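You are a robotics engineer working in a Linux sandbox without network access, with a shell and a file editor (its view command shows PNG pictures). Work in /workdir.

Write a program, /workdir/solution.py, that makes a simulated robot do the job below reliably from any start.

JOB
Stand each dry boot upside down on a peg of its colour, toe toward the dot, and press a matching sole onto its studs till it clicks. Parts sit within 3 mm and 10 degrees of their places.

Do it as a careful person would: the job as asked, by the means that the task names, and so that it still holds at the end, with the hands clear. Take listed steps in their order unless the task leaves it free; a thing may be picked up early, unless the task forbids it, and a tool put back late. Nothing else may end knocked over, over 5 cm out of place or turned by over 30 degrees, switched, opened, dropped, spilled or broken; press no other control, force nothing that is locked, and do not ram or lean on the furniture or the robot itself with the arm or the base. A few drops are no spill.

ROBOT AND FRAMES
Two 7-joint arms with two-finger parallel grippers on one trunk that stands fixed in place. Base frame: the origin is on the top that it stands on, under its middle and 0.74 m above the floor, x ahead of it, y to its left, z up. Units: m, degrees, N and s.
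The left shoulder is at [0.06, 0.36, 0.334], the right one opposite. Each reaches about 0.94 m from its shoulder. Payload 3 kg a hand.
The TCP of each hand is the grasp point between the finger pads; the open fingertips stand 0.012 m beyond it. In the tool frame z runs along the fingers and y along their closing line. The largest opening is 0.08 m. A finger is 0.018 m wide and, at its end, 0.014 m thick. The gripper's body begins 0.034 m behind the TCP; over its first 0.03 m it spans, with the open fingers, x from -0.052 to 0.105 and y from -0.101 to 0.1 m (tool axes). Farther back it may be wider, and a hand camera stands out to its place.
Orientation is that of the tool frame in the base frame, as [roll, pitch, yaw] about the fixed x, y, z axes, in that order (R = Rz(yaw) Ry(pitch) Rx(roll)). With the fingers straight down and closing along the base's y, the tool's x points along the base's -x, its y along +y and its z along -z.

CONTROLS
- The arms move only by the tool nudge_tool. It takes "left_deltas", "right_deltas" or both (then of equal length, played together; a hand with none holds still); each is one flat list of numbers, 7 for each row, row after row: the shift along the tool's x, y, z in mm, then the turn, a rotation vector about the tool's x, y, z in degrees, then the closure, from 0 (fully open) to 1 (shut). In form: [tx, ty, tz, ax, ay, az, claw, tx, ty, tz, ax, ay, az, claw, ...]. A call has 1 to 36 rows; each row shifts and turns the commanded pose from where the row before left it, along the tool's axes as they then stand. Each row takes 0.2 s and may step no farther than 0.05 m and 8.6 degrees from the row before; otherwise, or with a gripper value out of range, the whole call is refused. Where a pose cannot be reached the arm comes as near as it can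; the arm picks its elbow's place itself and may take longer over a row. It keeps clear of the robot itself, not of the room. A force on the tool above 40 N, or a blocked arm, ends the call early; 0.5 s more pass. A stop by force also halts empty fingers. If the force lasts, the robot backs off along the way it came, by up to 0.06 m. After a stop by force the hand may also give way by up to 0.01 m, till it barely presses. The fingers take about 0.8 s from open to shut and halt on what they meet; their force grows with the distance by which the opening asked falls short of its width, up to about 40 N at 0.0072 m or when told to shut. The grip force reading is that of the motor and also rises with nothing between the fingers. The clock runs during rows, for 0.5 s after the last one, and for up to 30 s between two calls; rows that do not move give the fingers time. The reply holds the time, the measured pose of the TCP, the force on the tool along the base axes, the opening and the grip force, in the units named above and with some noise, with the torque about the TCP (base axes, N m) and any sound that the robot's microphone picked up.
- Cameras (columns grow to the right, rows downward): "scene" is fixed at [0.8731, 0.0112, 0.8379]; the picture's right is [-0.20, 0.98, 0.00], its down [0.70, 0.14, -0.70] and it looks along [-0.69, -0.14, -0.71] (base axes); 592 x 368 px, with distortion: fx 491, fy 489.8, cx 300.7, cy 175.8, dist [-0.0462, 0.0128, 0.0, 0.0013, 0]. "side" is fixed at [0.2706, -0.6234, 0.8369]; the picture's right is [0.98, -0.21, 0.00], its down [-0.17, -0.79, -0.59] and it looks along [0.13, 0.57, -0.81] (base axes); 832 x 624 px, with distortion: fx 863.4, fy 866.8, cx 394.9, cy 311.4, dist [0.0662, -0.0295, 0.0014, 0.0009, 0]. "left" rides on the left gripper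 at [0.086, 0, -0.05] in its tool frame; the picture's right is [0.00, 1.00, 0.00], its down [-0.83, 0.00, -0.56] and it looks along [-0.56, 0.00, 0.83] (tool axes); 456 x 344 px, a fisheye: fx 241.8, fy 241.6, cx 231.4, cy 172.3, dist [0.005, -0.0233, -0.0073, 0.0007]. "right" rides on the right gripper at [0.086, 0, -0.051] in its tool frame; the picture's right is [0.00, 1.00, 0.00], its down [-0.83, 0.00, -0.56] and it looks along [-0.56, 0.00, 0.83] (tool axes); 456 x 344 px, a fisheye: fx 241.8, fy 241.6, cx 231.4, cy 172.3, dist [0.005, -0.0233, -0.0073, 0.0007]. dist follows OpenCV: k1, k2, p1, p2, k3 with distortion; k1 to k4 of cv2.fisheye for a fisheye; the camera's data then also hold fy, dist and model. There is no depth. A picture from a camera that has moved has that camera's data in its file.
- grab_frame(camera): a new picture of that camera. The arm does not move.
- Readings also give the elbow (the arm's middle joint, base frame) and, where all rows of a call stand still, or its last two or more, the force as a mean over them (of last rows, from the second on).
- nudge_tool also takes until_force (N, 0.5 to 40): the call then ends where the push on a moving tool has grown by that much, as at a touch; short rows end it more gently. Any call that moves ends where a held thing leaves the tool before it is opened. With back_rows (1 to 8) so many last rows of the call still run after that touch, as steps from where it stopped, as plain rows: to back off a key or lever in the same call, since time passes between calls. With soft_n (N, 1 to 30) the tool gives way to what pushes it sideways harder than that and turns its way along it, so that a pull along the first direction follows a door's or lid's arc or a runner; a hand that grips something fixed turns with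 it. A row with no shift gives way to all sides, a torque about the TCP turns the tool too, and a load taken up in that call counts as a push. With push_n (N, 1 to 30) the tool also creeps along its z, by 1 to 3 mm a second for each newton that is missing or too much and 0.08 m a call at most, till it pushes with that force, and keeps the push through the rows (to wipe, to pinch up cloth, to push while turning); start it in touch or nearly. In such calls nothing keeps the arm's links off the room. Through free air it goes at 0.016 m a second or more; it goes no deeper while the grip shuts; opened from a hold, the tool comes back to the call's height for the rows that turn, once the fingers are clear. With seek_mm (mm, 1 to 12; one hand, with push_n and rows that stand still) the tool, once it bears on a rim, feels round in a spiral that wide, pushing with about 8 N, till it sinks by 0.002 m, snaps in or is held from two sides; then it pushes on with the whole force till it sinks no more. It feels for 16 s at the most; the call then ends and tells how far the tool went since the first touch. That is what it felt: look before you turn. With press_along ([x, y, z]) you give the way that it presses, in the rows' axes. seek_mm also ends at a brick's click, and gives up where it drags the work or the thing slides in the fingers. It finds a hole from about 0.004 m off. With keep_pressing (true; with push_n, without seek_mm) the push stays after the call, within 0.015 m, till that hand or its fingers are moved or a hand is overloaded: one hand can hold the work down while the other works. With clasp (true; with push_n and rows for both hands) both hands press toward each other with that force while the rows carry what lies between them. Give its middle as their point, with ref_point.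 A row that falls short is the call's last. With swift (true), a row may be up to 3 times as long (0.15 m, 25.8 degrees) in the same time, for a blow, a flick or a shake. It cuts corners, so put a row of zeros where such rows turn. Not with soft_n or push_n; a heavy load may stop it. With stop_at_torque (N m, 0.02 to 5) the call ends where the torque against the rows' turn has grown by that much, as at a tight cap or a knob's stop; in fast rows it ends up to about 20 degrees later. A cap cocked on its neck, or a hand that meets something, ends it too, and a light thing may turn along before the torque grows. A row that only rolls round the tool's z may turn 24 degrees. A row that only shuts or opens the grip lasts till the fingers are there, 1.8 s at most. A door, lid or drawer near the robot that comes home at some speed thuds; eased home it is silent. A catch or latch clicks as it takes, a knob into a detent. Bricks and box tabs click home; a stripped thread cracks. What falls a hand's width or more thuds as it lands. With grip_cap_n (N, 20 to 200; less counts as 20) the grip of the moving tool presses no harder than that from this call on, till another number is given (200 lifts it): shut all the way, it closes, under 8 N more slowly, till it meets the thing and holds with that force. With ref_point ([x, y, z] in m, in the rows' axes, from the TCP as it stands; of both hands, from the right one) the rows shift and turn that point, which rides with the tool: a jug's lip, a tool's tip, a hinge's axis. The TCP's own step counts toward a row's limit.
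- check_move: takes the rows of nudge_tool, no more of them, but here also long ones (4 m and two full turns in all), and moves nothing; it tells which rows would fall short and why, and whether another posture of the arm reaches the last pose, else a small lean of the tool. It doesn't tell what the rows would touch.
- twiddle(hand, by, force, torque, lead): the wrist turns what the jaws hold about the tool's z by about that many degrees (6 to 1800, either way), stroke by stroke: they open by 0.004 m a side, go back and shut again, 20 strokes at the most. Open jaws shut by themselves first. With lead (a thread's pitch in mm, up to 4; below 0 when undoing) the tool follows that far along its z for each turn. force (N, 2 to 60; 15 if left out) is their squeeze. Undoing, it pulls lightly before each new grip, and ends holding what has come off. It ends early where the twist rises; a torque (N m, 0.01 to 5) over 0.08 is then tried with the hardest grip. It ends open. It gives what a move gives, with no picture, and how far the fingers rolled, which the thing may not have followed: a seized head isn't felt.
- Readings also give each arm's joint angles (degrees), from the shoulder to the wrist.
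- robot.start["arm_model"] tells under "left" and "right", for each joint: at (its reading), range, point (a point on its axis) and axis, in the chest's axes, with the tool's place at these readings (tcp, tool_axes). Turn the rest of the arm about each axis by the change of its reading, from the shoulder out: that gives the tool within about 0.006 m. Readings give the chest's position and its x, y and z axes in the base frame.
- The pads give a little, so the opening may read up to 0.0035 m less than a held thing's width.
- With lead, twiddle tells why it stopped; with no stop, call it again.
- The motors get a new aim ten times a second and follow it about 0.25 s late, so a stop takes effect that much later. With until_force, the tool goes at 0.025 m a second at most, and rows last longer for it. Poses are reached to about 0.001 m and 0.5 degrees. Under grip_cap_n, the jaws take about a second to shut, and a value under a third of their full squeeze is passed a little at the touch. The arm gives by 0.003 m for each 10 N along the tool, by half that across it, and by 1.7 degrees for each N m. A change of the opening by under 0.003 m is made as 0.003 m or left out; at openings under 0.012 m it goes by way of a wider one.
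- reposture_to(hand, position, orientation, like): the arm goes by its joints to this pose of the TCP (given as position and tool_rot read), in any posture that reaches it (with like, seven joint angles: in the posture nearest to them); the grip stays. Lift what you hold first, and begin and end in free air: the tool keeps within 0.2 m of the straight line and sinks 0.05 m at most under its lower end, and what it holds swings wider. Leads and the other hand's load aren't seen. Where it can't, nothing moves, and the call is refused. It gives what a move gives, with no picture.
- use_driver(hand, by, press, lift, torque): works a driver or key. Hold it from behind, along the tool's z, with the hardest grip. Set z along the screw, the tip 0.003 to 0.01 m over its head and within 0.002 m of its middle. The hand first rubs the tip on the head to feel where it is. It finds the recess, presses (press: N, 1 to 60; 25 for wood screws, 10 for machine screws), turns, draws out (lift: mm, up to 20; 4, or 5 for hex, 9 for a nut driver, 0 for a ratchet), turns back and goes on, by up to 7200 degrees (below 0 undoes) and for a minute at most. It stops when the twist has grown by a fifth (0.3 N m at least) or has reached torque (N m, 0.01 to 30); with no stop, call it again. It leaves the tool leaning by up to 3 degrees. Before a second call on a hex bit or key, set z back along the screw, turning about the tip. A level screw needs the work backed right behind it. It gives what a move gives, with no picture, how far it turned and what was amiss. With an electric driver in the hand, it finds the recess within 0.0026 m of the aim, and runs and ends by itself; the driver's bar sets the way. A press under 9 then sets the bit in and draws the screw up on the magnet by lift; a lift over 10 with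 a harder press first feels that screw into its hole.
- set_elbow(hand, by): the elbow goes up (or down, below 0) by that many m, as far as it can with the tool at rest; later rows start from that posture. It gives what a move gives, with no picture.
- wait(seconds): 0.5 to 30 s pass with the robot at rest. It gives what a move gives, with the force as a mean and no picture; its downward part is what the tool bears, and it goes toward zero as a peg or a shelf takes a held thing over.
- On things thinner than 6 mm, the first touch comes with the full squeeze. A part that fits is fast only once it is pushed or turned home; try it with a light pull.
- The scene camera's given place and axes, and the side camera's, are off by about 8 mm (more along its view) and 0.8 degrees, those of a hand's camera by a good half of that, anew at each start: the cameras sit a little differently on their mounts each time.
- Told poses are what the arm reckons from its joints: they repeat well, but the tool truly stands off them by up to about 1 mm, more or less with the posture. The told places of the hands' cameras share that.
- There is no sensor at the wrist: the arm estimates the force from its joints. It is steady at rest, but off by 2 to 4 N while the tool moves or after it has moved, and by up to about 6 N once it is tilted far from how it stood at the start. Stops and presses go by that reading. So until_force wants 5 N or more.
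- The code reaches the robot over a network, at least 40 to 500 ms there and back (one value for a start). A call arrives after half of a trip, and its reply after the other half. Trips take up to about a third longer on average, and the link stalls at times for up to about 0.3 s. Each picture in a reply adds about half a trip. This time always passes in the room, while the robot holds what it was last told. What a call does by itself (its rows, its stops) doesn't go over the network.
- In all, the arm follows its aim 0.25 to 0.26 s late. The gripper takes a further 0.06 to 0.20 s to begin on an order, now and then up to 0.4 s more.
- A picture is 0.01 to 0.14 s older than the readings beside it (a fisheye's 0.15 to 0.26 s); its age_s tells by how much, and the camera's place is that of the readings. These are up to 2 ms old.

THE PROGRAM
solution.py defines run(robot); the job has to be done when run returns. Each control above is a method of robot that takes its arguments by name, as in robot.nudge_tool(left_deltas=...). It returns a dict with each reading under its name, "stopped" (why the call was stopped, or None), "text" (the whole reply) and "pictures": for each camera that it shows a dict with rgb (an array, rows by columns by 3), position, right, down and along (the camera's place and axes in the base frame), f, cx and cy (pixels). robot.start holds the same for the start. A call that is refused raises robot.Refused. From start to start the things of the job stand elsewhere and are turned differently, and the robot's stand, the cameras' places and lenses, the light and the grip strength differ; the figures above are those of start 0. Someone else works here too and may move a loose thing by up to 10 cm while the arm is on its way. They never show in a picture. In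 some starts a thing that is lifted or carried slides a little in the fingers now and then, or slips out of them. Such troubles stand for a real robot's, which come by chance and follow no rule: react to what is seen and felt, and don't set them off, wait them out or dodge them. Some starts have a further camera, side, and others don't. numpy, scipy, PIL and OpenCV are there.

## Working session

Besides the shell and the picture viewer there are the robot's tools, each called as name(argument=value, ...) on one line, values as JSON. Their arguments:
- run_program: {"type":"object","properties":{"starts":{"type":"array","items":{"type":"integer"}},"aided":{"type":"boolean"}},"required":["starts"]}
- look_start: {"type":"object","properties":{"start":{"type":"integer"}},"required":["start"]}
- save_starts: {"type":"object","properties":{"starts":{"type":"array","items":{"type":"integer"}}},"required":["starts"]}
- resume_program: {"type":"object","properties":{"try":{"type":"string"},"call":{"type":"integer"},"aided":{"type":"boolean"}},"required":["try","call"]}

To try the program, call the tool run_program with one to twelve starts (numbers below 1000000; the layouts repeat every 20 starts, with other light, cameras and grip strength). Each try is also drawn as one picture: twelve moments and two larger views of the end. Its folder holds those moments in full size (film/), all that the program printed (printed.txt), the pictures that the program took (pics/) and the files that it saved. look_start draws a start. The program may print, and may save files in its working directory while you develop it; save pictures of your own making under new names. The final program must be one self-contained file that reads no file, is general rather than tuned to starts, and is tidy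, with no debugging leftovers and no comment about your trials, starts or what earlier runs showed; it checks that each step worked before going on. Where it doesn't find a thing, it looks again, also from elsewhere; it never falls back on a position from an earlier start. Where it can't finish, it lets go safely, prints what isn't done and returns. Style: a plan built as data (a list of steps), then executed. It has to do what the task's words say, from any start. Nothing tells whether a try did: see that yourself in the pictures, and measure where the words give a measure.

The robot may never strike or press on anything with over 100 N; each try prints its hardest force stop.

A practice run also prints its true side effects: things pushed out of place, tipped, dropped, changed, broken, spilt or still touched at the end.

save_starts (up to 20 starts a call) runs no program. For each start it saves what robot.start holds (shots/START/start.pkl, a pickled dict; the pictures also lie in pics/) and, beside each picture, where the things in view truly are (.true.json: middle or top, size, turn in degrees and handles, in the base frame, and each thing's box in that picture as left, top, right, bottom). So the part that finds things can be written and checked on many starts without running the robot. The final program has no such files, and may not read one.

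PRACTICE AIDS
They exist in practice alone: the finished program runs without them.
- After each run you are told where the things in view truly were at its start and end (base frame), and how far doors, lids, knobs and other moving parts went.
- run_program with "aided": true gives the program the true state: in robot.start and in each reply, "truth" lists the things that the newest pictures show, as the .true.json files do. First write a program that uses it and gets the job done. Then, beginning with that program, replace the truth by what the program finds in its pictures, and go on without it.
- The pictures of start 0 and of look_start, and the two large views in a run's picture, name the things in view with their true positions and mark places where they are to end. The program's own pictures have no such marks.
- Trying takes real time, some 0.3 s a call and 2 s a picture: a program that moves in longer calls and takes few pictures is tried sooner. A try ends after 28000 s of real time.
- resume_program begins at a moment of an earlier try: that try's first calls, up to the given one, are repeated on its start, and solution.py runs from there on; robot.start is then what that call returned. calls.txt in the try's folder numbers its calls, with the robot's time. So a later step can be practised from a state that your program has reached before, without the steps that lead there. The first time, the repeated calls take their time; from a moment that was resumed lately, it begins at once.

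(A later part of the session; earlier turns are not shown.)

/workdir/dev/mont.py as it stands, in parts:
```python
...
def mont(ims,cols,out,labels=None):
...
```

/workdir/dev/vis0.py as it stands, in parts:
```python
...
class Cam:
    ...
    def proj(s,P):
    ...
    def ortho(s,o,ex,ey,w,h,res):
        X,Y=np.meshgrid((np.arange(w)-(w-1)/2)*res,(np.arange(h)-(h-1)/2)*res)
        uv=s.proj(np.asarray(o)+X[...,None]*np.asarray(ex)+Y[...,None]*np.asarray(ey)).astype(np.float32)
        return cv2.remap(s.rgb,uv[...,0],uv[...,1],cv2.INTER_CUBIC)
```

View /workdir/pics/v.png

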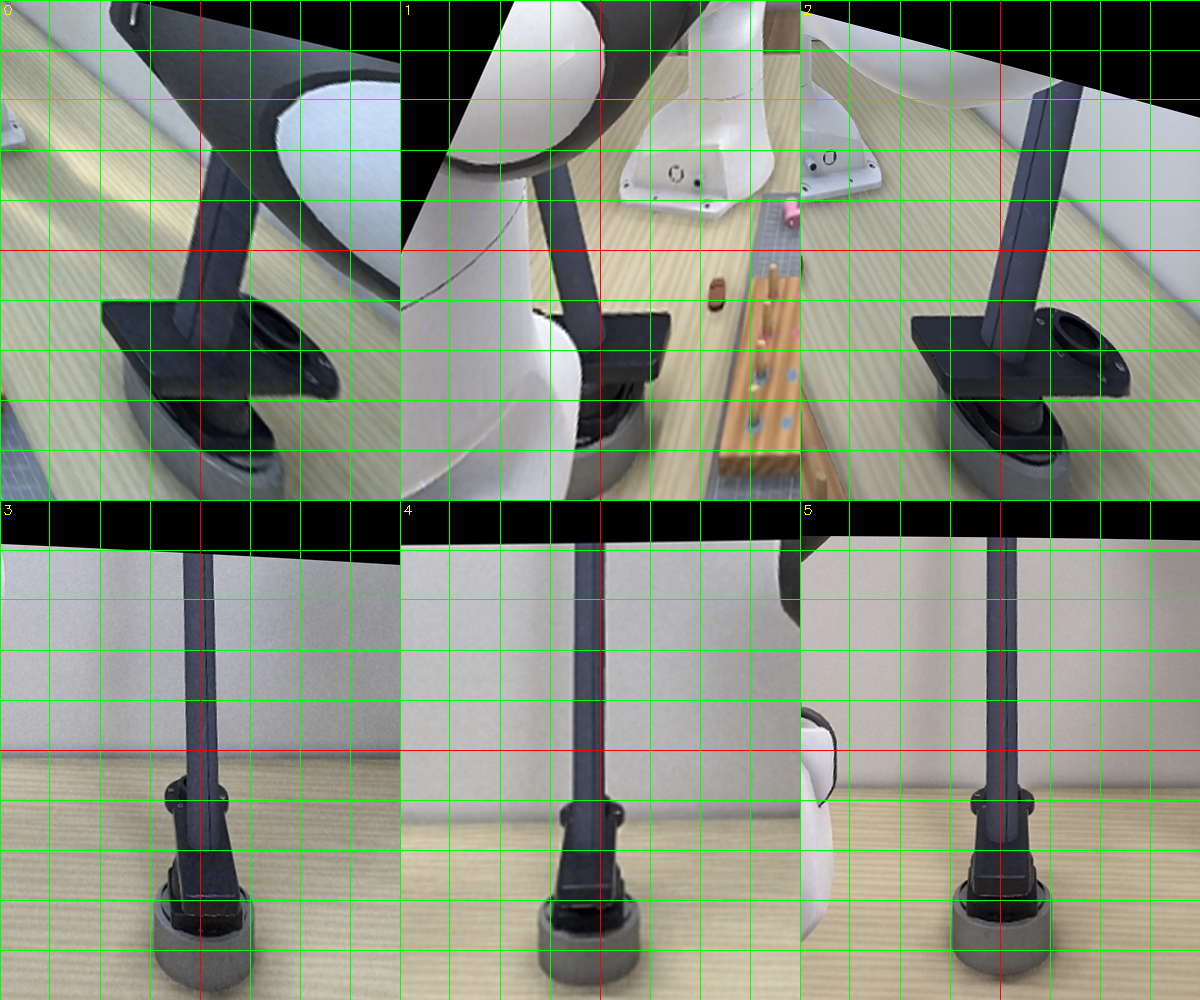

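```bash
cd /workdir; cat > dev/p1_geom.py <<'EOF'
import itertools
import math

import cv2
import numpy as np
from scipy.optimize import least_squares
from scipy.spatial.transform import Rotation

X, Y, Z = np.eye(3)
DOWN = np.diag([-1.0, 1.0, -1.0])
HANDS = ("left", "right")


def unit(v):
    return v / (np.linalg.norm(v, axis=-1, keepdims=True) + 1e-12)


def turn(axis, degrees):
    """Rotation matrix (or a stack of them) about one axis."""
    return Rotation.from_rotvec(np.radians(degrees)[..., None] * np.asarray(axis)).as_matrix()


def frame(rot=None, pos=None):
    pose = np.eye(4)
    if rot is not None:
        pose[:3, :3] = rot
    if pos is not None:
        pose[:3, 3] = pos
    return pose


def inverse(pose):
    return frame(pose[:3, :3].T, -pose[:3, :3].T @ pose[:3, 3])


def carry(pose, points):
    return np.asarray(points) @ pose[:3, :3].T + pose[:3, 3]


def shifted(pose, by):
    return frame(pos=by) @ pose


def backed(pose, distance):
    """The pose drawn back along its own z."""
    return pose @ frame(pos=-distance * Z)


def twist(six):
    return frame(Rotation.from_rotvec(six[3:]).as_matrix(), six[:3])


def untwist(pose):
    return np.r_[pose[:3, 3], Rotation.from_matrix(pose[:3, :3]).as_rotvec()]


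def gap(a, b):
    """Distance (m) and angle (degrees) between two poses."""
    six = untwist(inverse(a) @ b)
    return np.linalg.norm(six[:3]), math.degrees(np.linalg.norm(six[3:]))


def heading(v):
    return math.degrees(math.atan2(v[1], v[0]))


def balls(a, b, radius, count):
    """A capsule as a row of balls: x, y, z, radius."""
    return np.c_[np.linspace(a, b, count), np.full(count, radius)]


def box_distance(points, middle, half):
    q = np.abs(points - middle) - half
    return np.linalg.norm(np.maximum(q, 0), axis=-1) + np.minimum(q.max(axis=-1), 0)


def rod_distance(points, a, b, radius):
    a, b = np.asarray(a), np.asarray(b)
    s = np.clip((points - a) @ (b - a) / ((b - a) @ (b - a)), 0, 1)
    return np.linalg.norm(points - a - s[..., None] * (b - a), axis=-1) - radius


EOF
cat > dev/p2_arm.py <<'EOF'
# ---------------------------------------------------------------- the arms

CAMERA_IN_TOOL = np.array([0.086, 0.0, -0.05])
HAND_BALLS = np.vstack([
    balls([0, -0.083, -0.053], [0, 0.083, -0.053], 0.022, 9),
    balls([0, -0.078, -0.075], [0, 0.078, -0.075], 0.027, 7),
    balls([0, 0, -0.100], [0, 0, -0.150], 0.046, 3),
    balls([-0.032, 0, -0.055], [-0.032, 0, -0.075], 0.026, 2),
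    balls([0.030, 0, -0.100], [0.070, 0, -0.070], 0.012, 3),
    [[0.090, 0, -0.056, 0.026]]])


def finger_balls(opening):
    rows = [(0.007, 0.004, 0.008), (0.008, -0.006, 0.009), (0.014, -0.017, 0.010), (0.016, -0.028, 0.011)]
    return np.array([[x, side * (opening / 2 + y), z, r]
                     for side in (-1, 1) for y, z, r in rows for x in (-0.002, 0.002)])


def angle_about(axis, a, b):
    """The turn about axis (degrees) that takes a toward b."""
    a = a - (a @ axis)[..., None] * axis
    b = b - (b @ axis)[..., None] * axis
    return np.degrees(np.arctan2(np.cross(a, b) @ axis, np.sum(a * b, -1)))


def two_turns(first, second, a, b, branch):
    """Angles such that turn(first) @ turn(second) @ a = b, for two square axes."""
    along_first, along_second = b @ first, a @ second
    rest = np.sum(b * b, -1) - along_first ** 2 - along_second ** 2
    between = (along_first[..., None] * first + along_second[..., None] * second
               + (branch * np.sqrt(np.maximum(rest, 0)))[..., None] * np.cross(first, second))
    return angle_about(first, between, b), angle_about(second, a, between), rest > 0


class Arm:
    """Kinematics and outline of one arm, from the model that the robot gives."""

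    def __init__(self, model, chest):
        self.at = np.array(model["at"])
        self.low, self.high = np.array(model["range"]).T
        self.point = carry(chest, model["point"])
        self.axis = unit(np.array(model["axis"]) @ chest[:3, :3].T)
        axes = Rotation.from_matrix(np.array(model["tool_axes"]).T).as_matrix()
        self.tool = chest @ frame(axes, model["tcp"])
        self.shoulder, upper, elbow, self.wrist = self.point[1], self.point[2], self.point[3], self.point[4]
        forearm = self.axis[4] * np.sign(self.axis[4] @ (self.wrist - elbow))
        across, flange = self.axis[5], self.point[6]
        back = -self.tool[:3, 2]
        self.links = [
            (1, balls(self.shoulder - 0.065 * self.axis[1], self.shoulder + 0.065 * self.axis[1], 0.062, 3)),
            (2, balls(0.7 * self.shoulder + 0.3 * upper, 0.2 * self.shoulder + 0.8 * upper, 0.062, 4)),
            (3, balls(elbow - 0.055 * self.axis[3], elbow + 0.055 * self.axis[3], 0.058, 3)),
            (4, balls(self.wrist - 0.31 * forearm, self.wrist - 0.20 * forearm, 0.060, 3)),
            (4, balls(self.wrist - 0.17 * forearm + 0.05 * across, self.wrist - 0.05 * forearm + 0.085 * across, 0.038, 3)),
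            (5, balls(self.wrist - 0.005 * across, self.wrist + 0.08 * across, 0.052, 3)),
            (5, balls(flange + 0.09 * back, flange + 0.145 * back, 0.048, 2))]
        foot = self.shoulder * [1, 1, 0]
        self.column = np.vstack([balls(foot + 0.13 * Z, foot + 0.28 * Z, 0.060, 5),
                                 balls(foot + 0.03 * Z, foot + 0.03 * Z - 0.07 * X, 0.080, 3),
                                 balls(foot + 0.08 * Z, foot + 0.07 * Z - 0.04 * X, 0.066, 2)])

    def joint(self, index, degrees):
        rot = turn(self.axis[index], degrees)
        pose = np.tile(np.eye(4), rot.shape[:-2] + (1, 1))
        pose[..., :3, :3] = rot
        pose[..., :3, 3] = self.point[index] - rot @ self.point[index]
        return pose

    def chain(self, joints):
        return list(itertools.accumulate(
            (self.joint(i, joints[..., i] - self.at[i]) for i in range(7)), np.matmul))

    def reach(self, joints):
        return self.chain(joints)[-1] @ self.tool

    def outline(self, joints):
        """Balls round the links, for each of a stack of postures."""
        chain, parts = self.chain(joints), []
        for index, part in self.links:
            places = part[:, :3] @ chain[index][:, :3, :3].transpose(0, 2, 1) + chain[index][:, None, :3, 3]
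            parts.append(np.concatenate([places, np.broadcast_to(part[:, 3:], places.shape[:2] + (1,))], -1))
        return np.concatenate(parts, 1)

    def postures(self, pose, step=4.0):
        """All joint angles that reach a pose, sampled along the last joint."""
        last = np.arange(self.low[6], self.high[6], step) - self.at[6]
        rest = pose @ inverse(self.tool) @ self.joint(6, -last)
        wrist = rest[:, :3, :3] @ self.wrist + rest[:, :3, 3]
        a, b = self.wrist - self.point[3], self.shoulder - self.point[3]
        cosine = (a @ a + b @ b - np.sum((wrist - self.shoulder) ** 2, 1)) / (2 * np.linalg.norm(a) * np.linalg.norm(b))
        bend = angle_about(self.axis[3], a, b) - np.degrees(np.arccos(np.clip(cosine, -1, 1)))
        seen_from_hand = np.einsum("nji,nj->ni", rest[:, :3, :3], self.shoulder - wrist)
        seen_from_forearm = turn(self.axis[3], -bend) @ b - a
        found = []
        for wrist_branch, shoulder_branch in itertools.product((1, -1), repeat=2):
            j5, j6, ok = two_turns(self.axis[4], self.axis[5], seen_from_hand, seen_from_forearm, wrist_branch)
            lower = turn(self.axis[3], bend) @ turn(self.axis[4], j5) @ turn(self.axis[5], j6)
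            upper = rest[:, :3, :3] @ lower.transpose(0, 2, 1)
            j1, j2, _ = two_turns(self.axis[0], self.axis[1], np.broadcast_to(self.axis[2], wrist.shape),
                                  upper @ self.axis[2], shoulder_branch)
            roll = (turn(self.axis[0], j1) @ turn(self.axis[1], j2)).transpose(0, 2, 1) @ upper
            j3 = angle_about(self.axis[2], self.axis[1], roll @ self.axis[1])
            found.append(np.c_[j1, j2, j3, bend, j5, j6, last][ok & (np.abs(cosine) < 1)])
        middle = (self.low + self.high) / 2
        joints = (np.vstack(found) + self.at - middle + 180) % 360 - 180 + middle
        return joints[self.slack(joints) > 0]

    def slack(self, joints):
        """Degrees to the nearest joint limit."""
        return np.minimum(joints - self.low, self.high - joints).min(-1)


EOF
cat > dev/t1.py <<'EOF'
import sys,time; sys.path.insert(0,'dev')
exec(open('dev/p1_geom.py').read()+open('dev/p2_arm.py').read())
from vis0 import Cam; from mont import mont; import pickle
ims=[]
for i,c in [(6,'scene'),(4,'scene'),(13,'scene'),(2,'scene')]:
    s=pickle.load(open(f'shots/{i}/start.pkl','rb')); C=Cam(s['pictures'][c]); im=cv2.resize(C.rgb,None,fx=1.2,fy=1.2)
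    for h in HANDS:
        A=Arm(s['arm_model'][h],frame(np.array(s['chest axes']).T,s['chest position']))
        q=np.array(s[h+'_joint angles']); T=A.reach(q)
        t=time.time();Q=A.postures(T); 
        e=np.array([gap(T,x) for x in A.reach(Q)]); print(h,len(Q),e.max(0),np.abs(Q-q).max(1).min(),time.time()-t)
        H=np.vstack([HAND_BALLS,finger_balls(0.08)]); H=np.c_[carry(T,H[:,:3]),H[:,3]]
        for b in np.vstack([A.outline(q[None])[0],A.column,H]):
            d=(b[:3]-C.c)@C.R[:,2]
            if d>0.1 and abs((b[:3]-C.c)@C.R[:,0]/d)<0.9: cv2.circle(im,tuple((C.proj(b[:3])*1.2).astype(int)),int(b[3]/d*C.f[0]*1.2),(255,0,0),1)
    ims.append(im)
mont(ims,2,'pics/v.png')
np.set_printoptions(precision=0,suppress=True,linewidth=150)
for p in [(0.203,-0.421,0.013),(0.222,-0.304,0.024),(0.215,-0.166,0.08)]:
  for yaw in (0,90):
    Q=A.postures(frame(turn(Z,yaw)@DOWN,p)); print(p,yaw,len(Q)); print(Q[np.argsort(-A.slack(Q))[:3]])
EOF
python3 dev/t1.py
```

```text
left 53 [1.25845300e-04 1.67715343e-10] 5.266554538085916 0.014607667922973633
right 44 [1.23366364e-04 5.14782298e-10] 9.718573182327612 0.010272979736328125
left 49 [1.12103044e-04 1.27310883e-09] 19.91103058632666 0.011118173599243164
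right 54 [2.51351066e-05 1.63497706e-10] 3.5043561974134265 0.008639097213745117
left 50 [7.68346916e-05 1.19097222e-06] 6.511058949427502 0.009508609771728516
right 50 [6.09802131e-05 1.18470543e-06] 38.173212486475656 0.009234428405761719
left 43 [7.79416993e-05 1.14607834e-06] 4.256974486835287 0.00858759880065918
right 52 [1.27730457e-04 1.28966486e-06] 3.5110142651602363 0.009311676025390625
(0.203, -0.421, 0.013) 0 42
[[  -3.   18.   -6.  166.  156.    5. -165.]
 [  -0.   18.   -7.  166.  154.    5. -161.]
 [ -49.   18.    8.  167. -152.    5.  111.]]
(0.203, -0.421, 0.013) 90 31
[[ -44.   18.    6.  166. -155.    5.   27.]
 [  -2.   18.   -6.  166.  155.    5.  107.]
 [ -47.   18.    8.  167. -153.    5.   23.]]
(0.222, -0.304, 0.024) 0 35
[[  33.   16.   -1.  165.  153.    0. -121.]
 [  35.   16.   -2.  165.  151.    1. -117.]
 [  38.   16.   -3.  166.  148.    1. -113.]]
(0.222, -0.304, 0.024) 90 43
[[   6.   16.    0.  164. -155.    0.   71.]
 [   4.   16.    1.  165. -152.    1.   67.]
 [   2.   16.    2.  165. -149.    1.   63.]]
(0.215, -0.166, 0.08) 0 49
[[  14.   14.   47.  154.  148.  -19.  -89.]
 [ -91.  -14.  133.  154. -147.  -19. -169.]
 [  89.   14.  -47.  154. -147.  -19. -169.]]
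(0.215, -0.166, 0.08) 90 47
[[  16.   14.   45.  154.  149.  -19. -181.]
 [ -92.  -14.  135.  154. -149.  -19.  103.]
 [  88.   14.  -45.  154. -149.  -19.  103.]]
```

View /workdir/pics/v.png

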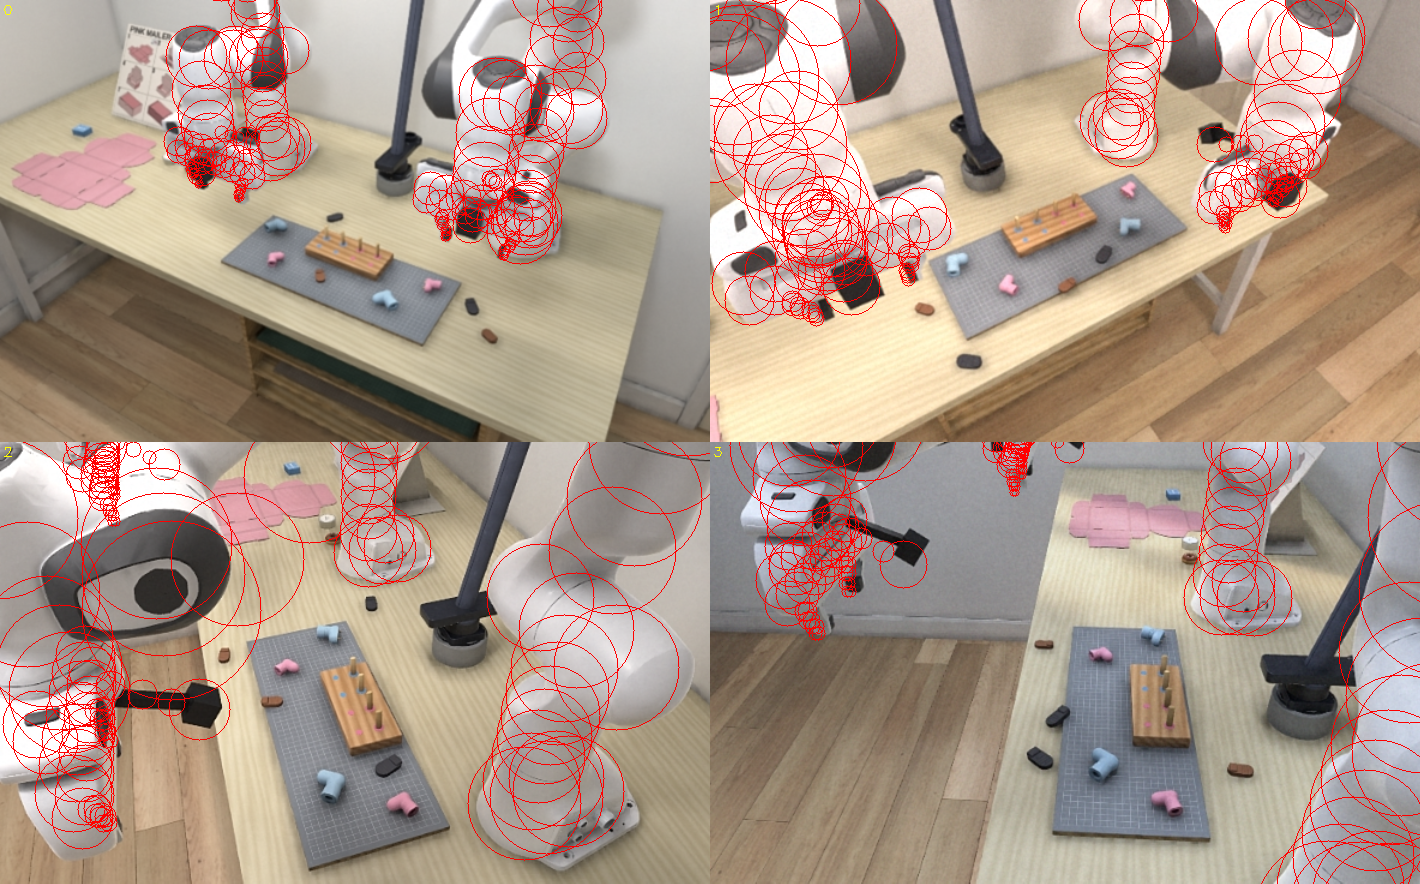

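```bash
cd /workdir; sed -i 's/across, flange = self.axis\[5\], self.point\[6\]/across, flange = -np.sign(self.shoulder[1]) * self.axis[5], self.point[6]/' dev/p2_arm.py
cat > dev/lib1.py <<'EOF'
import pickle
np.set_printoptions(precision=4,suppress=True,linewidth=170)
class B:
    def __init__(s,robot):
        s.r=robot; s.last=st=robot.start; s.log=[]
        s.claw={h:0.0 for h in HANDS}
        ch=frame(np.array(st['chest axes']).T,st['chest position'])
        s.arm={h:Arm(st['arm_model'][h],ch) for h in HANDS} if 'arm_model' in st else None
    def pose(s,h): return frame(Rotation.from_euler('xyz',s.last[h+'_tool_rot'],degrees=True).as_matrix(),s.last[h+'_position'])
    def q(s,h): return np.array(s.last[h+'_joint angles'])
    def rows(s,h,T,claw=None,step=0.035,ang=7,start=None):
        T0=s.pose(h) if start is None else start
        if claw is None: claw=s.claw[h]
        six=untwist(inverse(T0)@T); d,a=gap(T0,T)
        n=max(1,math.ceil(d/step),math.ceil(a/ang))
        return [list(Rotation.from_rotvec(six[3:]*i/n).as_matrix().T@six[:3]/n*1000)+list(np.degrees(six[3:])/n)+[claw] for i in range(n)]
    def call(s,h,rows,**kw):
        s.claw[h]=rows[-1][6]
        for i in range(0,len(rows),36):
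            s.last=s.r.nudge_tool(**{h+'_deltas':[float(x) for r in rows[i:i+36] for x in r]},**kw)
            if s.last['stopped']: print('STOP',s.last['stopped']); break
        s.extra()
        return s.last
    def extra(s):
        for l in s.last['text'].split('\n'):
            if not l.startswith(('t:','left_','right_','chest','left joints','right joints','truth')): print('   |',l[:400])
    def rep(s,h,T,tag):
        P=s.pose(h); print(tag,h,T[:3,3],'err',((P[:3,3]-T[:3,3])*1000).round(1),np.degrees(Rotation.from_matrix(P[:3,:3]@T[:3,:3].T).as_rotvec()).round(1),'F',s.last[h+'_contact_force'],'q',s.q(h).round(0),'t',s.last['t'])
    def move(s,h,T,claw=None,step=0.035,ang=7,still=1,**kw):
        rows=s.rows(h,T,claw,step,ang)
        s.call(h,rows+[[0]*6+[rows[-1][6]]]*still,**kw); s.rep(h,T,'move')
        return s.last
    def best(s,h,T,near=0.3):
        A=s.arm[h]; Q=A.postures(T,1.0); O=A.outline(Q)
        if not len(Q): return None
        col=(np.linalg.norm(O[:,7:,None,:3]-A.column[:,:3],axis=-1)-O[:,7:,None,3]-A.column[:,3]).min((1,2))
        sc=np.minimum(A.slack(Q),15)*4+np.minimum(col,0.03)*3000+O[:,8,2]*300-np.abs(Q[:,2])*0.3-near*np.abs(Q-s.q(h)).max(1)
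        return Q[sc.argmax()]
    def go(s,h,T,q=None):
        if q is None: q=s.best(h,T)
        if q is None: print('no IK',T[:3,3]); return False
        try:
            s.last=s.r.reposture_to(hand=h,position=[float(x) for x in T[:3,3]],orientation=[float(x) for x in Rotation.from_matrix(T[:3,:3]).as_euler('xyz',degrees=True)],like=[float(x) for x in q])
        except s.r.Refused as e:
            print('REFUSED',h,T[:3,3],q.round(0),e); return False
        s.extra(); s.rep(h,T,'go'); print('      dq',(s.q(h)-q).round(0)); return True
    def grip(s,h,w,**kw):
        s.call(h,[[0,0,0,0,0,0,1-w/0.08]],**kw)
        print(h,'grip',w,s.last[h+'_opening'],s.last[h+'_grasp_force'],s.last[h+'_contact_force'])
    def snap(s,cam,tag='',wait=True):
        if wait: s.last=s.r.wait(seconds=0.5)
        s.last=r=s.r.grab_frame(camera=cam)
        d=dict(r['pictures'][cam]); d['tag']=tag; d['cam']=cam
        for h in HANDS:
            d[h+'_pose']=s.pose(h); d[h+'_opening']=s.last[h+'_opening']; d[h+'_q']=s.q(h)
        d['truth']=r.get('truth')
        s.log.append(d); return d
    def save(s): pickle.dump(s.log,open('log.pkl','wb'))
def cam_pose(target,dist,yaw,elev):
    R=turn(Z,yaw)@turn(Y,elev-55.8)@DOWN
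    along=R@np.array([-0.562,0,0.827])
    c=np.array(target)-along*dist
    return frame(R,c-R@CAMERA_IN_TOOL)
EOF
cat > dev/e2.py <<'EOF'
def run(robot):
    b=B(robot)
    try: main(b,robot)
    finally: b.save()
def main(b,robot):
    h='right'
    T=frame(DOWN,[0.40,-0.2,0.25])
    b.move(h,T,still=0)
    for i in range(3):
        b.last=robot.grab_frame(camera=h); b.rep(h,T,'grab')
    b.last=robot.wait(seconds=0.5); b.rep(h,T,'wait')
    for i in range(3): b.call(h,[[0]*7]); b.rep(h,T,'zero')
    for i in range(3): b.call(h,[[0.3,0,0,0,0,0,0]]); b.rep(h,T,'0.3')
    r=robot.check_move(right_deltas=[200,-100,200,0,0,0,0]); print({k:v for k,v in r.items() if k not in('truth',)})
    r=robot.check_move(right_deltas=[300,200,200,0,0,0,0]); print(r['text'])
    r=robot.check_move(right_deltas=[20,0,20,0,0,0,0]); print(r['text'])
    C=np.array([0.33,0,0.03])
    for h,sg in (('right',1),('left',-1)):
        park=b.pose(h); qp=b.q(h)
        for yaw,el,dist in [(0,80,.2),(0,60,.16),(0,90,.15),(45,75,.16),(90,75,.17),(135,75,.17),(180,75,.16),(-45,75,.16),(-90,75,.17)]:
            if b.go(h,cam_pose(C,dist,yaw*sg,el)): b.snap(h,'block')
        for w in (0.05,0.02,0.0): b.grip(h,w); b.snap(h,'fingers')
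        b.grip(h,0.08)
        things=[(0.418,-0.136,0.018),(0.42,-0.017,0.015),(0.485,-0.057,0.011),(0.322,-0.204,0.02)] if h=='right' else [(0.416,0.138,0.02),(0.516,0.139,0.006),(0.431,0.278,0.006),(0.328,0.203,0.018)]
        for k,c in enumerate(things):
            b.move(h,shifted(b.pose(h),Z*max(0,0.16-b.pose(h)[2,3])))
            for yaw,el,dist in [(-150,65,.14),(-90,65,.14),(-30,65,.14),(30,65,.14),(90,65,.14),(150,65,.14),(0,90,.14)]:
                T=cam_pose(c,dist,yaw,el)
                if T[2,3]<0.095: T=shifted(T,Z*(0.095-T[2,3]))
                if k==3 and yaw not in (-30,90,0): continue
                if b.go(h,T): b.snap(h,'t%d'%k)
        b.go(h,frame(DOWN,[0.45,-0.36*sg,0.3]))
    # hand pictures
    b.go('right',frame(turn(Z,0)@DOWN,[0.45,-0.15,0.25]))
    b.go('left',cam_pose([0.45,-0.15,0.32],0.40,-90,10))
    b.snap('left','hand'); b.snap('scene','hand'); b.snap('side','hand')
    b.go('right',frame(turn(Z,90)@DOWN,[0.45,-0.15,0.25])); b.snap('left','hand')
    b.go('right',frame(turn(Z,-90)@DOWN,[0.45,-0.15,0.25])); b.snap('left','hand')
EOF
cat dev/p1_geom.py dev/p2_arm.py dev/lib1.py dev/e2.py > solution.py
```

```text
(no output)
```

run_program(starts=[5], aided=true)

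```text
start 5: the program crashed; ended at 3 s after 2 calls; force stops 0; side effects: none; picture: runs/004_start5/film.png
truly, at the start (base frame, m): dry blue boot middle [0.322, -0.204, 0.02], turned 17.0 degrees; dry blue boot middle [0.416, 0.138, 0.02], turned -120.0 degrees; dry pink boot middle [0.418, -0.136, 0.018], turned 66.0 degrees; dry pink boot middle [0.328, 0.203, 0.018], turned 107.0 degrees; large black sole middle [0.431, 0.278, 0.006], turned -159.0 degrees; large black sole middle [0.42, -0.017, 0.015], turned 76.0 degrees; small brown sole middle [0.516, 0.139, 0.006], turned 162.0 degrees; small brown sole middle [0.485, -0.057, 0.011], turned 40.0 degrees; small work board middle [0.375, 0.0, 0.005], turned 90.0 degrees; peg block middle [0.327, 0.0, 0.04], turned 90.0 degrees
truly, at the end (base frame, m): dry blue boot middle [0.322, -0.204, 0.02], turned 17.0 degrees; dry blue boot middle [0.416, 0.138, 0.02], turned -120.0 degrees; dry pink boot middle [0.418, -0.136, 0.018], turned 66.0 degrees; dry pink boot middle [0.328, 0.203, 0.018], turned 107.0 degrees; large black sole middle [0.431, 0.278, 0.006], turned -159.0 degrees; large black sole middle [0.42, -0.017, 0.015], turned 76.0 degrees; small brown sole middle [0.516, 0.139, 0.006], turned 162.0 degrees; small brown sole middle [0.485, -0.057, 0.011], turned 40.0 degrees; peg block middle [0.327, 0.0, 0.04], turned 90.0 degrees; small work board middle [0.375, 0.0, 0.005], turned 90.0 degrees
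move right [ 0.4  -0.2   0.25] err [-0.9 -0.2 -0.7] [ 0.1 -0.2 -0.1] F [1.2, 1.0, -0.9] q [ 17. -24.   9. 156.   5.  47.  22.] t 2.3
Traceback (most recent call last):
  File "solution.py", line 260, in run
    try: main(b,robot)
         ~~~~^^^^^^^^^
  File "solution.py", line 267, in main
    b.last=robot.grab_frame(camera=h); b.rep(h,T,'grab')
                                       ~~~~~^^^^^^^^^^^^
  File "solution.py", line 222, in rep
    P=s.pose(h); print(tag,h,T[:3,3],'err',((P[:3,3]-T[:3,3])*1000).round(1),np.degrees(Rotation.from_matrix(P[:3,:3]@T[:3,:3].T).as_rotvec()).round(1),'F',s.last[h+'_contact_force'],'q',s.q(h).round(0),'t',s.last['t'])
  File "solution.py", line 203, in pose
    def pose(s,h): return frame(Rotation.from_euler('xyz',s.last[h+'_tool_rot'],degrees=True).as_matrix(),s.last[h+'_position'])
                                                          ~~~~~~^^^^^^^^^^^^^^^
KeyError: 'right_tool_rot'
```

```bash
cd /workdir; sed -i 's/s.last=r=s.r.grab_frame(camera=cam)/r=s.r.grab_frame(camera=cam)/' dev/lib1.py
python3 - <<'EOF'
s=open('dev/e2.py').read()
s=s.replace("b.last=robot.grab_frame(camera=h); b.rep(h,T,'grab')","r=robot.grab_frame(camera=h); print(r['pictures'][h]['position'],r['text'][:200])")
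open('dev/e2.py','w').write(s)
EOF
cat dev/p1_geom.py dev/p2_arm.py dev/lib1.py dev/e2.py > solution.py
```

```text
(no output)
```

run_program(starts=[5], aided=true)

```text
start 5: the program ran to its end; ended at 393 s after 256 calls; force stops 0; side effects: none; picture: runs/005_start5/film.png
truly, at the start (base frame, m): dry blue boot middle [0.322, -0.204, 0.02], turned 17.0 degrees; dry blue boot middle [0.416, 0.138, 0.02], turned -120.0 degrees; dry pink boot middle [0.418, -0.136, 0.018], turned 66.0 degrees; dry pink boot middle [0.328, 0.203, 0.018], turned 107.0 degrees; large black sole middle [0.431, 0.278, 0.006], turned -159.0 degrees; large black sole middle [0.42, -0.017, 0.015], turned 76.0 degrees; small brown sole middle [0.516, 0.139, 0.006], turned 162.0 degrees; small brown sole middle [0.485, -0.057, 0.011], turned 40.0 degrees; small work board middle [0.375, 0.0, 0.005], turned 90.0 degrees; peg block middle [0.327, 0.0, 0.04], turned 90.0 degrees
truly, at the end (base frame, m): dry blue boot middle [0.322, -0.204, 0.02], turned 17.0 degrees; dry blue boot middle [0.416, 0.138, 0.02], turned -120.0 degrees; dry pink boot middle [0.337, -0.155, 0.018], turned -52.0 degrees; dry pink boot middle [0.328, 0.203, 0.018], turned -78.0 degrees; large black sole middle [0.431, 0.278, 0.006], turned -159.0 degrees; large black sole middle [0.42, -0.017, 0.015], turned 76.0 degrees; small brown sole middle [0.516, 0.139, 0.006], turned 162.0 degrees; small brown sole middle [0.485, -0.057, 0.011], turned 40.0 degrees; small work board middle [0.375, 0.0, 0.005], turned 90.0 degrees; peg block middle [0.327, 0.0, 0.04], turned 90.0 degrees
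.1 -0. ] F [1.9, 0.3, -1.5] q [ 11.   4.   4. 156. -24.  23. -53.] t 325.1
      dq [-9.  0.  8. -0. -2.  0.  1.]
go left [0.4464 0.2691 0.095 ] err [-0.3  0.1 -0.3] [-0.2 -0.1  0.2] F [0.8, 0.5, -1.0] q [ 11.   7.   2. 151.  -5.  31. -12.] t 328.9
      dq [-3.  0.  3.  0. -1. -0.  0.]
go left [0.4464 0.2869 0.095 ] err [ 0.1  0.  -0.4] [0.2 0.  0.4] F [0.0, 0.8, -1.9] q [ 11.   6.  -1. 152.  12.  29.  30.] t 332.8
      dq [ 1.  0. -1. -0. -0. -0.  0.]
go left [0.431  0.2957 0.095 ] err [ 0.3 -0.3  0.3] [ 0.2 -0.1  0.1] F [3.3, -0.6, -0.3] q [ 13.   3.  -1. 160.  30.  18.  73.] t 336.7
      dq [-2.  0.  2.  0. -1. -0.  1.]
go left [0.4156 0.2869 0.095 ] err [-0.  -0.2 -0.2] [ 0.2  0.3 -0.2] F [1.8, -0.2, -0.5] q [103.  21. -77. 160.  75.  21. 106.] t 342.1
      dq [-1. -1.  1.  0. -2. -1.  1.]
go left [0.474 0.278 0.095] err [-0.1 -0.1 -0.2] [ 0.2 -0.1  0. ] F [1.1, 0.3, -2.7] q [ 10.  21.  -1. 127.   6.  66.   5.] t 347.7
      dq [ 0. -0.  0. -0. -0. -0.  0.]
move left [0.474  0.2778 0.16  ] err [ 0.8  0.5 -0.3] [-0.2  0.2  0.1] F [0.5, 2.1, -2.2] q [ 10.  14.  -1. 126.   6.  74.   6.] t 351.0
go left [0.3434 0.1941 0.095 ] err [-0.3 -0.3 -0.1] [ 0.2 -0.  -0. ] F [3.0, -0.8, -0.8] q [ 21.  -1.  10. 163.   0.  28.   0.] t 353.1
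      dq [-3.  0.  3. -0. -0. -0.  0.]
go left [0.328  0.2207 0.095 ] err [ 0.2 -0.5  0. ] [ 0.   0.1 -0. ] F [1.0, -0.1, -1.1] q [  21.   13.   -7.  146. -150.  -22. -104.] t 359.6
      dq [ 3.  0. -3.  0.  2. -0. -2.]
go left [0.371 0.203 0.095] err [-0.1  0.4  0.3] [-0.2 -0.2 -0.1] F [1.6, 0.0, -2.4] q [ 20.  11.   2. 143.  14.  58.  11.] t 366.4
      dq [ 0. -0. -0.  0.  0. -0. -0.]
go left [0.45 0.36 0.3 ] err [0.5 0.1 0. ] [ 0.  -0.1  0.2] F [2.0, 0.0, -2.9] q [  0. -26.  -0. 150.  -0.  56.   0.] t 370.4
      dq [ 0.  0. -0. -0. -0. -0.  0.]
go right [ 0.45 -0.15  0.25] err [-0.5  0.4 -0.5] [-0.1  0.1 -0.2] F [0.6, -0.4, -2.1] q [ 26. -11.   2. 145.   0.  47.  28.] t 372.2
      dq [-1.  0.  1. -0.  0.  0.  0.]
go left [0.45   0.1481 0.4163] err [-0.1  0.2  0.3] [0.2 0.  0.1] F [2.3, 1.3, 0.8] q [ 16. -28.  -2. 142.  50.  63. -98.] t 375.6
      dq [ 1. -0. -1.  0. -1. -0.  0.]
go right [ 0.45 -0.15  0.25] err [-0.1  0.   0. ] [ 0.1 -0.1  0.1] F [-0.2, -0.2, -3.0] q [ 29. -12.  -1. 145.  -0.  46. -62.] t 384.3
      dq [ 2. -0. -2.  0. -1. -0.  0.]
go right [ 0.45 -0.15  0.25] err [ 0.   0.1 -0.2] [-0.1  0.2 -0. ] F [1.1, -0.6, -1.8] q [-23. -18.  52. 144.  18.  49. 104.] t 391.1
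      dq [ 0.  0. -0. -0. -1.  0.  0.]
```

```bash
cd /workdir; head -c 5000 runs/005_start5/printed.txt | cut -c1-330; echo; grep -E "REFUSED|no IK|STOP|\|" runs/005_start5/printed.txt | cut -c1-300| sort | uniq -c; python3 - <<'EOF'
import pickle
L=pickle.load(open('runs/005_start5/log.pkl','rb'))
prev={}
for i,d in enumerate(L):
    s=[(t['centre'],t['yaw'],t['tilt']) for t in d['truth'] if 'pink' in t['name']]
    for x in s:
        if str(x) not in prev: prev[str(x)]=1; print(i,d['cam'],d['tag'],x)
print([(i,d['tag']) for i,d in enumerate(L) if i==0 or L[i-1]['tag']!=d['tag']])
EOF
```

```text
move right [ 0.4  -0.2   0.25] err [ 0.5  0.4 -0.9] [-0.   0.1 -0. ] F [0.9, 1.8, -0.4] q [ 17. -24.   9. 156.   5.  47.  22.] t 3.1
[ 0.3161 -0.1992  0.2991] taken
[ 0.3161 -0.1992  0.2992] taken
[ 0.3161 -0.1992  0.2992] taken
wait right [ 0.4  -0.2   0.25] err [ 0.6  0.4 -0.7] [-0.  0. -0.] F [0.8, 1.7, -0.3] q [ 17. -24.   8. 156.   5.  47.  22.] t 5.9
zero right [ 0.4  -0.2   0.25] err [-0.2 -0.1 -0.5] [-0.  0. -0.] F [0.3, 1.2, -1.0] q [ 17. -24.   8. 156.   5.  47.  22.] t 7.7
zero right [ 0.4  -0.2   0.25] err [-0.2 -0.1 -0.6] [-0.  0. -0.] F [0.3, 1.2, -0.9] q [ 17. -24.   8. 156.   5.  47.  22.] t 8.8
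zero right [ 0.4  -0.2   0.25] err [-0.2 -0.1 -0.6] [-0.  0. -0.] F [0.3, 1.2, -1.0] q [ 17. -24.   8. 156.   5.  47.  22.] t 9.8
0.3 right [ 0.4  -0.2   0.25] err [-0.2 -0.1 -0.6] [-0.  0. -0.] F [0.3, 1.3, -0.9] q [ 17. -24.   8. 156.   5.  47.  22.] t 10.8
0.3 right [ 0.4  -0.2   0.25] err [-0.2 -0.1 -0.6] [-0.  0. -0.] F [0.3, 1.2, -1.0] q [ 17. -24.   8. 156.   5.  47.  22.] t 11.9
0.3 right [ 0.4  -0.2   0.25] err [-0.9 -0.5  0.4] [-0.  0. -0.] F [1.1, 0.9, -1.6] q [ 17. -24.   8. 156.   5.  48.  22.] t 12.9
{'stopped': None, 'text': 'right hand would fall short: row 1 (row 1: joint 4 at its end (1 is at the shoulder); short by 0.145 m and 0.0 degrees; no clear posture reaches the last pose from here)', 'right hand would fall short': 'row 1 (row 1: joint 4 at its end (1 is at the shoulder); short by 0.145 m and 0.0 degrees; no clear
right hand would fall short: row 1 (row 1: the arm would meet the robot's body; short by 0.032 m and 0.0 degrees; no clear posture reaches the last pose from here; it does with the tool turned by [0.0, 15.0, 0.0] degrees about the base axes)
every row is in reach
go right [0.3532 0.     0.1461] err [0.1 0.5 0.2] [-0.1 -0.1  0. ] F [1.5, -0.2, -2.2] q [ 45.  12.   1. 132.  20.  56.  31.] t 16.1
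      dq [ 0. -0. -0. -0. -0.  0.  0.]
go right [0.3321 0.     0.1124] err [ 0.4 -0.2  0.4] [-0.2  0.2 -0.1] F [0.9, -0.7, -1.2] q [ 52.   9.   1. 145.   7.  29.  46.] t 19.6
      dq [-2.  0.  2. -0. -1.  0.  0.]
go right [0.373  0.     0.0903] err [-0.   0.5 -0.4] [-0.   0.3  0.2] F [0.4, -0.2, -1.2] q [ 40.  26.   1. 122.  24.  62.  24.] t 23.3
      dq [-2.  0.  2. -0. -1.  0.  0.]
go right [0.3465 0.0165 0.109 ] err [-0.2  0.3 -0.1] [-0.1  0.1  0.2] F [0.7, -0.7, -0.6] q [ 50.  18.   2. 128.   2.  53.   5.] t 26.7
      dq [-2.  0.  2. -0. -1.  0.  0.]
go right [0.33   0.0208 0.1187] err [0.3 0.4 0. ] [0.1 0.  0.2] F [-0.5, -1.3, -1.4] q [ 54.  15.   4. 132. -14.  50. -22.] t 30.3
      dq [-2.  0.  2. -0. -1. -0.  0.]
go right [0.3153 0.0147 0.1187] err [ 0.4  0.3 -0.1] [-0.1 -0.1  0.2] F [-0.5, -1.2, -1.0] q [ 57.  10.   2. 141. -32.  38. -49.] t 33.8
      dq [-2.  0.  2. -0. -1.  0.  0.]
go right [0.3066 0.     0.109 ] err [-0.3 -0.   0.6] [-0.1 -0.1 -0. ] F [0.2, 0.3, -0.1] q [ 53.   7.   0. 151. -56.  19. -73.] t 37.3
      dq [-0. -0.  1. -0. -0.  0.  0.]
go right [ 0.3465 -0.0165  0.109 ] err [-0.3  0.2 -0.4] [-0.1 -0.1 -0.1] F [0.1, 0.4, -2.3] q [ 46.  10.   2. 145.  40.  30.  58.] t 43.3
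      dq [-2.  0.  2.  0. -0. -0.  0.]
go right [ 0.33   -0.0208  0.1187] err [ 0.2  0.4 -0.2] [ 0.1 -0.1 -0.1] F [0.5, 0.3, -1.9] q [ 50.   5.   6. 153.  61.  11.  87.] t 46.9
      dq [-5.  0.  5. -0. -0. -1.  0.]
right grip 0.05 0.0502 0.0 [0.7, 0.0, -2.0]
right grip 0.02 0.0201 0.0 [0.7, 0.0, -2.0]
right grip 0.0 0.0 32.9 [0.7, 0.0, -2.1]
right grip 0.08 0.0795 0.0 [0.7, 0.0, -2.1]
move right [ 0.3301 -0.0204  0.16  ] err [ 0.  -0.8  0.3] [0. 0. 0.] F [-0.5, -0.4, -2.7] q [ 49.  -3.   5. 156.  46.  16. 101.] t 61.6
go right [ 0.4026 -0.1449  0.095 ] err [0.6 0.3 0.3] [ 0.1 -0.1  0.2] F [-0.1, -0.1, -1.6] q [ 13.  22.  26. 130. 152. -23.  32.] t 65.2
      dq [-1.  0.  2.  0. -2. -0.  2.]
go right [ 0.418  -0.1537  0.095 ] err [ 0.2 -0.2 -0.1] [-0.1  0.1  0.1] F [-0.4, 0.0, -1.1] q [ 34.   7.  -2. 155.  31.  16.  92.] t 70.8
      dq [-0.  0.  0. -0. -0.  0.  0.]
go right [ 0.4334 -0.1449  0.095 ] err [ 0.   0.2 -0.3] [ 0.1 -0.2 -0. ] F [1.5, -0.2, -1.8] q [ 28.  10.   1. 147.  17.  28.  44.] t 74.8
      dq [-1.  0.  1.  0. -0. -0.  0.]
go right [ 0.4334 -0.1271  0.095 ] err [ 0.1  0.2 -0.4] [ 0.3 -0.1 -0. ] F [0.6, -1.3, -1.9] q [ 27.  12.   5. 143.  -1.  34.   2.] t 78.7
      dq [-3.  0.  3.  0. -1. -0.  0.]
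go right [ 0.418  -0.1183  0.095 ] err [0.  0.1 0.4] [ 0.  -0.1  0.1] F [1.1, -0.2, -0.2] q [ 33.  10.   2. 146. -16.  30. -41.] t 82.6
      dq [-1.  0.  1. -0. -1. -0.  0.]
go right [ 0.4026 -0.1271  0.095 ] err [-0.   0.1  0.1] [ 0.  -0.   0.1] F [-0.1, -0.3, -0.9] q [ 27.   7.   5. 154. -32.  17. -88.] t 86.6
      dq [-6.  0.  6. -0. -2.  0.  2.]
go right [ 0.461 -0.136  0.095] err [-0.1 -0.1 -0.2] [-0.2  0.2 -0. ] F [0.9, -0.2, -1.8] q [ 27.  25.  -3. 121.  16.  67.  14.] t 91.9
      dq [ 1.  0. -1. -0.  0.  0. -0.]
move right [ 0.4611 -0.1361  0.16  ] err [-0.4  0.   0.6] [-0.  -0.1  0. ] F [2.5, 0.6, 

0 right block ([0.418, -0.136, 0.018], 66.0, 93)
0 right block ([0.328, 0.203, 0.018], 107.0, 90)
18 right t0 ([0.337, -0.155, 0.018], -52.0, 93)
18 right t0 ([0.328, 0.203, 0.018], -78.0, 91)
[(0, 'block'), (9, 'fingers'), (12, 't0'), (19, 't1'), (26, 't2'), (33, 't3'), (36, 'block'), (45, 'fingers'), (48, 't0'), (55, 't1'), (62, 't2'), (69, 't3'), (72, 'hand')]
```

```bash
cd /workdir; cat > dev/c3.py <<'EOF'
import sys; sys.path.insert(0,'dev')
from vis0 import *; from mont import mont
np.set_printoptions(precision=2,suppress=True,linewidth=170)
L=pickle.load(open('runs/005_start5/log.pkl','rb'))
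def dot(c,P,res=0.0003,w=61):
    im=c.ortho(P,[1,0,0],[0,1,0],w,w,res).astype(float)+2
    ch=np.log(im[...,2]/im[...,1])
    lo=np.percentile(ch,30); hi=np.percentile(ch,97)
    if hi-lo<0.25: return None
    m=np.clip((ch-lo)/(hi-lo),0,1)
    n,cc,st,cen=cv2.connectedComponentsWithStats((m>0.5).astype(np.uint8))
    k=min(range(1,n),key=lambda k:np.linalg.norm(cen[k]-w//2)+100*(st[k,4]<300))
    r=np.sqrt(st[k,4]/np.pi)*res
    if not(0.0045<r<0.0056) or abs(st[k,2]-st[k,3])>3 or st[k,0]==0 or st[k,1]==0 or st[k,0]+st[k,2]==w or st[k,1]+st[k,3]==w: return None
    return c.proj(P+np.r_[(cen[k]-w//2)*res,0]),r
out={}
for h in ('right','left'):
    I=[i for i,d in enumerate(L[:72]) if d['cam']==h]
    print(h,np.array([(np.linalg.inv(L[i][h+'_pose'])@np.r_[L[i]['position'],1])[:3]*1000 for i in I]).std(0),np.array([(np.linalg.inv(L[i][h+'_pose'])@np.r_[L[i]['position'],1])[:3]*1000 for i in I]).mean(0))
    x=np.r_[np.zeros(6),0.347,0,0.029,0.044,0]
    def dots(x): return np.array([[x[6]-(j-1.5)*x[9]*x[10],x[7]+(j-1.5)*x[9],x[8]] for j in range(4)])
    for it in range(3):
        obs=[]
        for i in I:
            if L[i]['tag']=='fingers': continue
            c=Cam(L[i],x[:6])
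            for j,P in enumerate(dots(x)):
                uv=c.proj(P)
                if not(15<uv[0]<440 and 15<uv[1]<330) or np.linalg.norm(P-c.c)>0.22: continue
                r=dot(c,P,w=81 if it==0 else 61)
                if r: obs.append((i,j,r[0],r[1]))
        def res(x):
            D=dots(x)
            return np.concatenate([Cam(L[i],x[:6]).proj(D[j])-uv for i,j,uv,_ in obs]+[x[:3]/0.005*0.2,x[3:6]/0.01*0.2])
        r=least_squares(res,x,loss='soft_l1',f_scale=0.5,x_scale=0.001); x=r.x
    print(len(obs),x[:3]*1000,np.degrees(x[3:6]),x[6:]*1000,'rms',r.fun.std(),'r',np.mean([o[3] for o in obs]))
    print('sd',np.sqrt(np.diag(np.linalg.inv(r.jac.T@r.jac)))*1000*r.fun.std())
    F=r.fun[:-6].reshape(-1,2)
    for i in sorted({o[0] for o in obs})[:14]: print(i,L[i]['tag'],F[[k for k,o in enumerate(obs) if o[0]==i]].round(1).tolist())
    out[h]=x
pickle.dump(out,open('dev/corr5.pkl','wb'))
x=out['right']
ims=[Cam(L[i],x[:6]).ortho([0.325,0.0,z],[0,1,0],[1,0,0],1300,330,0.00015) for i,z in ((0,x[8]),(0,0.07),(2,0.07))]
mont(ims,1,'pics/v.png')
EOF
python3 dev/c3.py
```

```text
right [1.03 1.12 0.41] [ 85.73   0.18 -49.83]
76 [ 0.8   3.21 -0.36] [-0.28 -0.36 -0.18] [348.52   0.54  33.53  44.01  -0.04] rms 0.1501697363922227 r 0.0051141465568575436
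sd [0.07 0.09 0.09 0.47 0.41 0.2  0.02 0.02 0.09 0.01 0.32]
0 block [[0.2, 0.0], [0.3, -0.0], [0.3, -0.0], [0.1, -0.0]]
1 block [[0.0, 0.1], [-0.1, 0.2], [-0.0, 0.2], [-0.1, 0.0]]
2 block [[-0.3, -0.2], [-0.3, -0.2], [-0.2, -0.1], [-0.2, -0.3]]
3 block [[0.0, 0.2], [0.1, 0.2], [0.2, 0.2], [0.1, 0.1]]
4 block [[0.0, -0.0], [0.1, -0.0], [-0.0, 0.0], [0.1, -0.1]]
5 block [[0.0, 0.0], [-0.1, -0.0], [-0.1, 0.1], [-0.0, 0.1]]
6 block [[-0.1, -0.1], [-0.1, -0.1], [-0.1, -0.1], [-0.0, -0.1]]
7 block [[-0.2, 0.0], [-0.2, 0.1], [-0.2, 0.0], [-0.2, -0.2]]
8 block [[0.2, 0.2], [0.2, 0.3], [0.3, 0.3], [0.2, 0.2]]
12 t0 [[0.3, -0.0], [0.3, -0.1]]
13 t0 [[-0.0, -0.2]]
15 t0 [[0.2, 0.1], [0.0, 0.1]]
17 t0 [[0.3, 0.1]]
18 t0 [[0.1, -0.1], [-0.0, -0.1]]
left [0.28 0.18 0.12] [ 85.99   0.02 -49.58]
45 [ 0.54  1.83 -0.3 ] [-0.15  0.66 -0.19] [346.18  -0.54  32.8   44.1   -3.16] rms 0.3764372564255506 r 0.005059643481660691
sd [0.37 0.38 0.35 2.23 2.08 0.89 0.05 0.06 0.32 0.06 1.09]
36 block [[-0.2, 0.0], [-0.1, 0.2], [-0.0, 0.0], [-0.1, -0.1]]
37 block [[0.7, -0.1], [0.9, -0.1], [1.0, -0.0], [1.0, -0.2]]
38 block [[-0.6, -0.1], [-0.6, -0.0], [-0.5, -0.1], [-0.7, -0.2]]
39 block [[-0.2, -0.1], [-0.1, -0.1], [-0.0, -0.4], [-0.2, -0.3]]
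40 block [[-0.1, 0.0], [-0.2, -0.0], [-0.2, -0.1], [-0.3, -0.0]]
41 block [[0.2, 0.0], [0.2, -0.1], [0.4, -0.3], [0.3, -0.3]]
42 block [[0.3, 0.1], [0.4, -0.1], [0.5, -0.0], [0.5, -0.2]]
43 block [[-0.0, 0.1], [0.0, 0.2], [-0.0, 0.1], [-0.0, -0.2]]
44 block [[-0.2, 0.7], [-0.2, 0.7], [-0.1, 0.6], [-0.1, 0.4]]
48 t0 [[0.3, -0.7]]
50 t0 [[0.4, -0.1], [0.7, -0.2]]
52 t0 [[-0.1, 0.2]]
53 t0 [[0.1, 0.9], [0.2, 0.9]]
54 t0 [[-0.9, 0.0], [-0.8, 0.1]]
```

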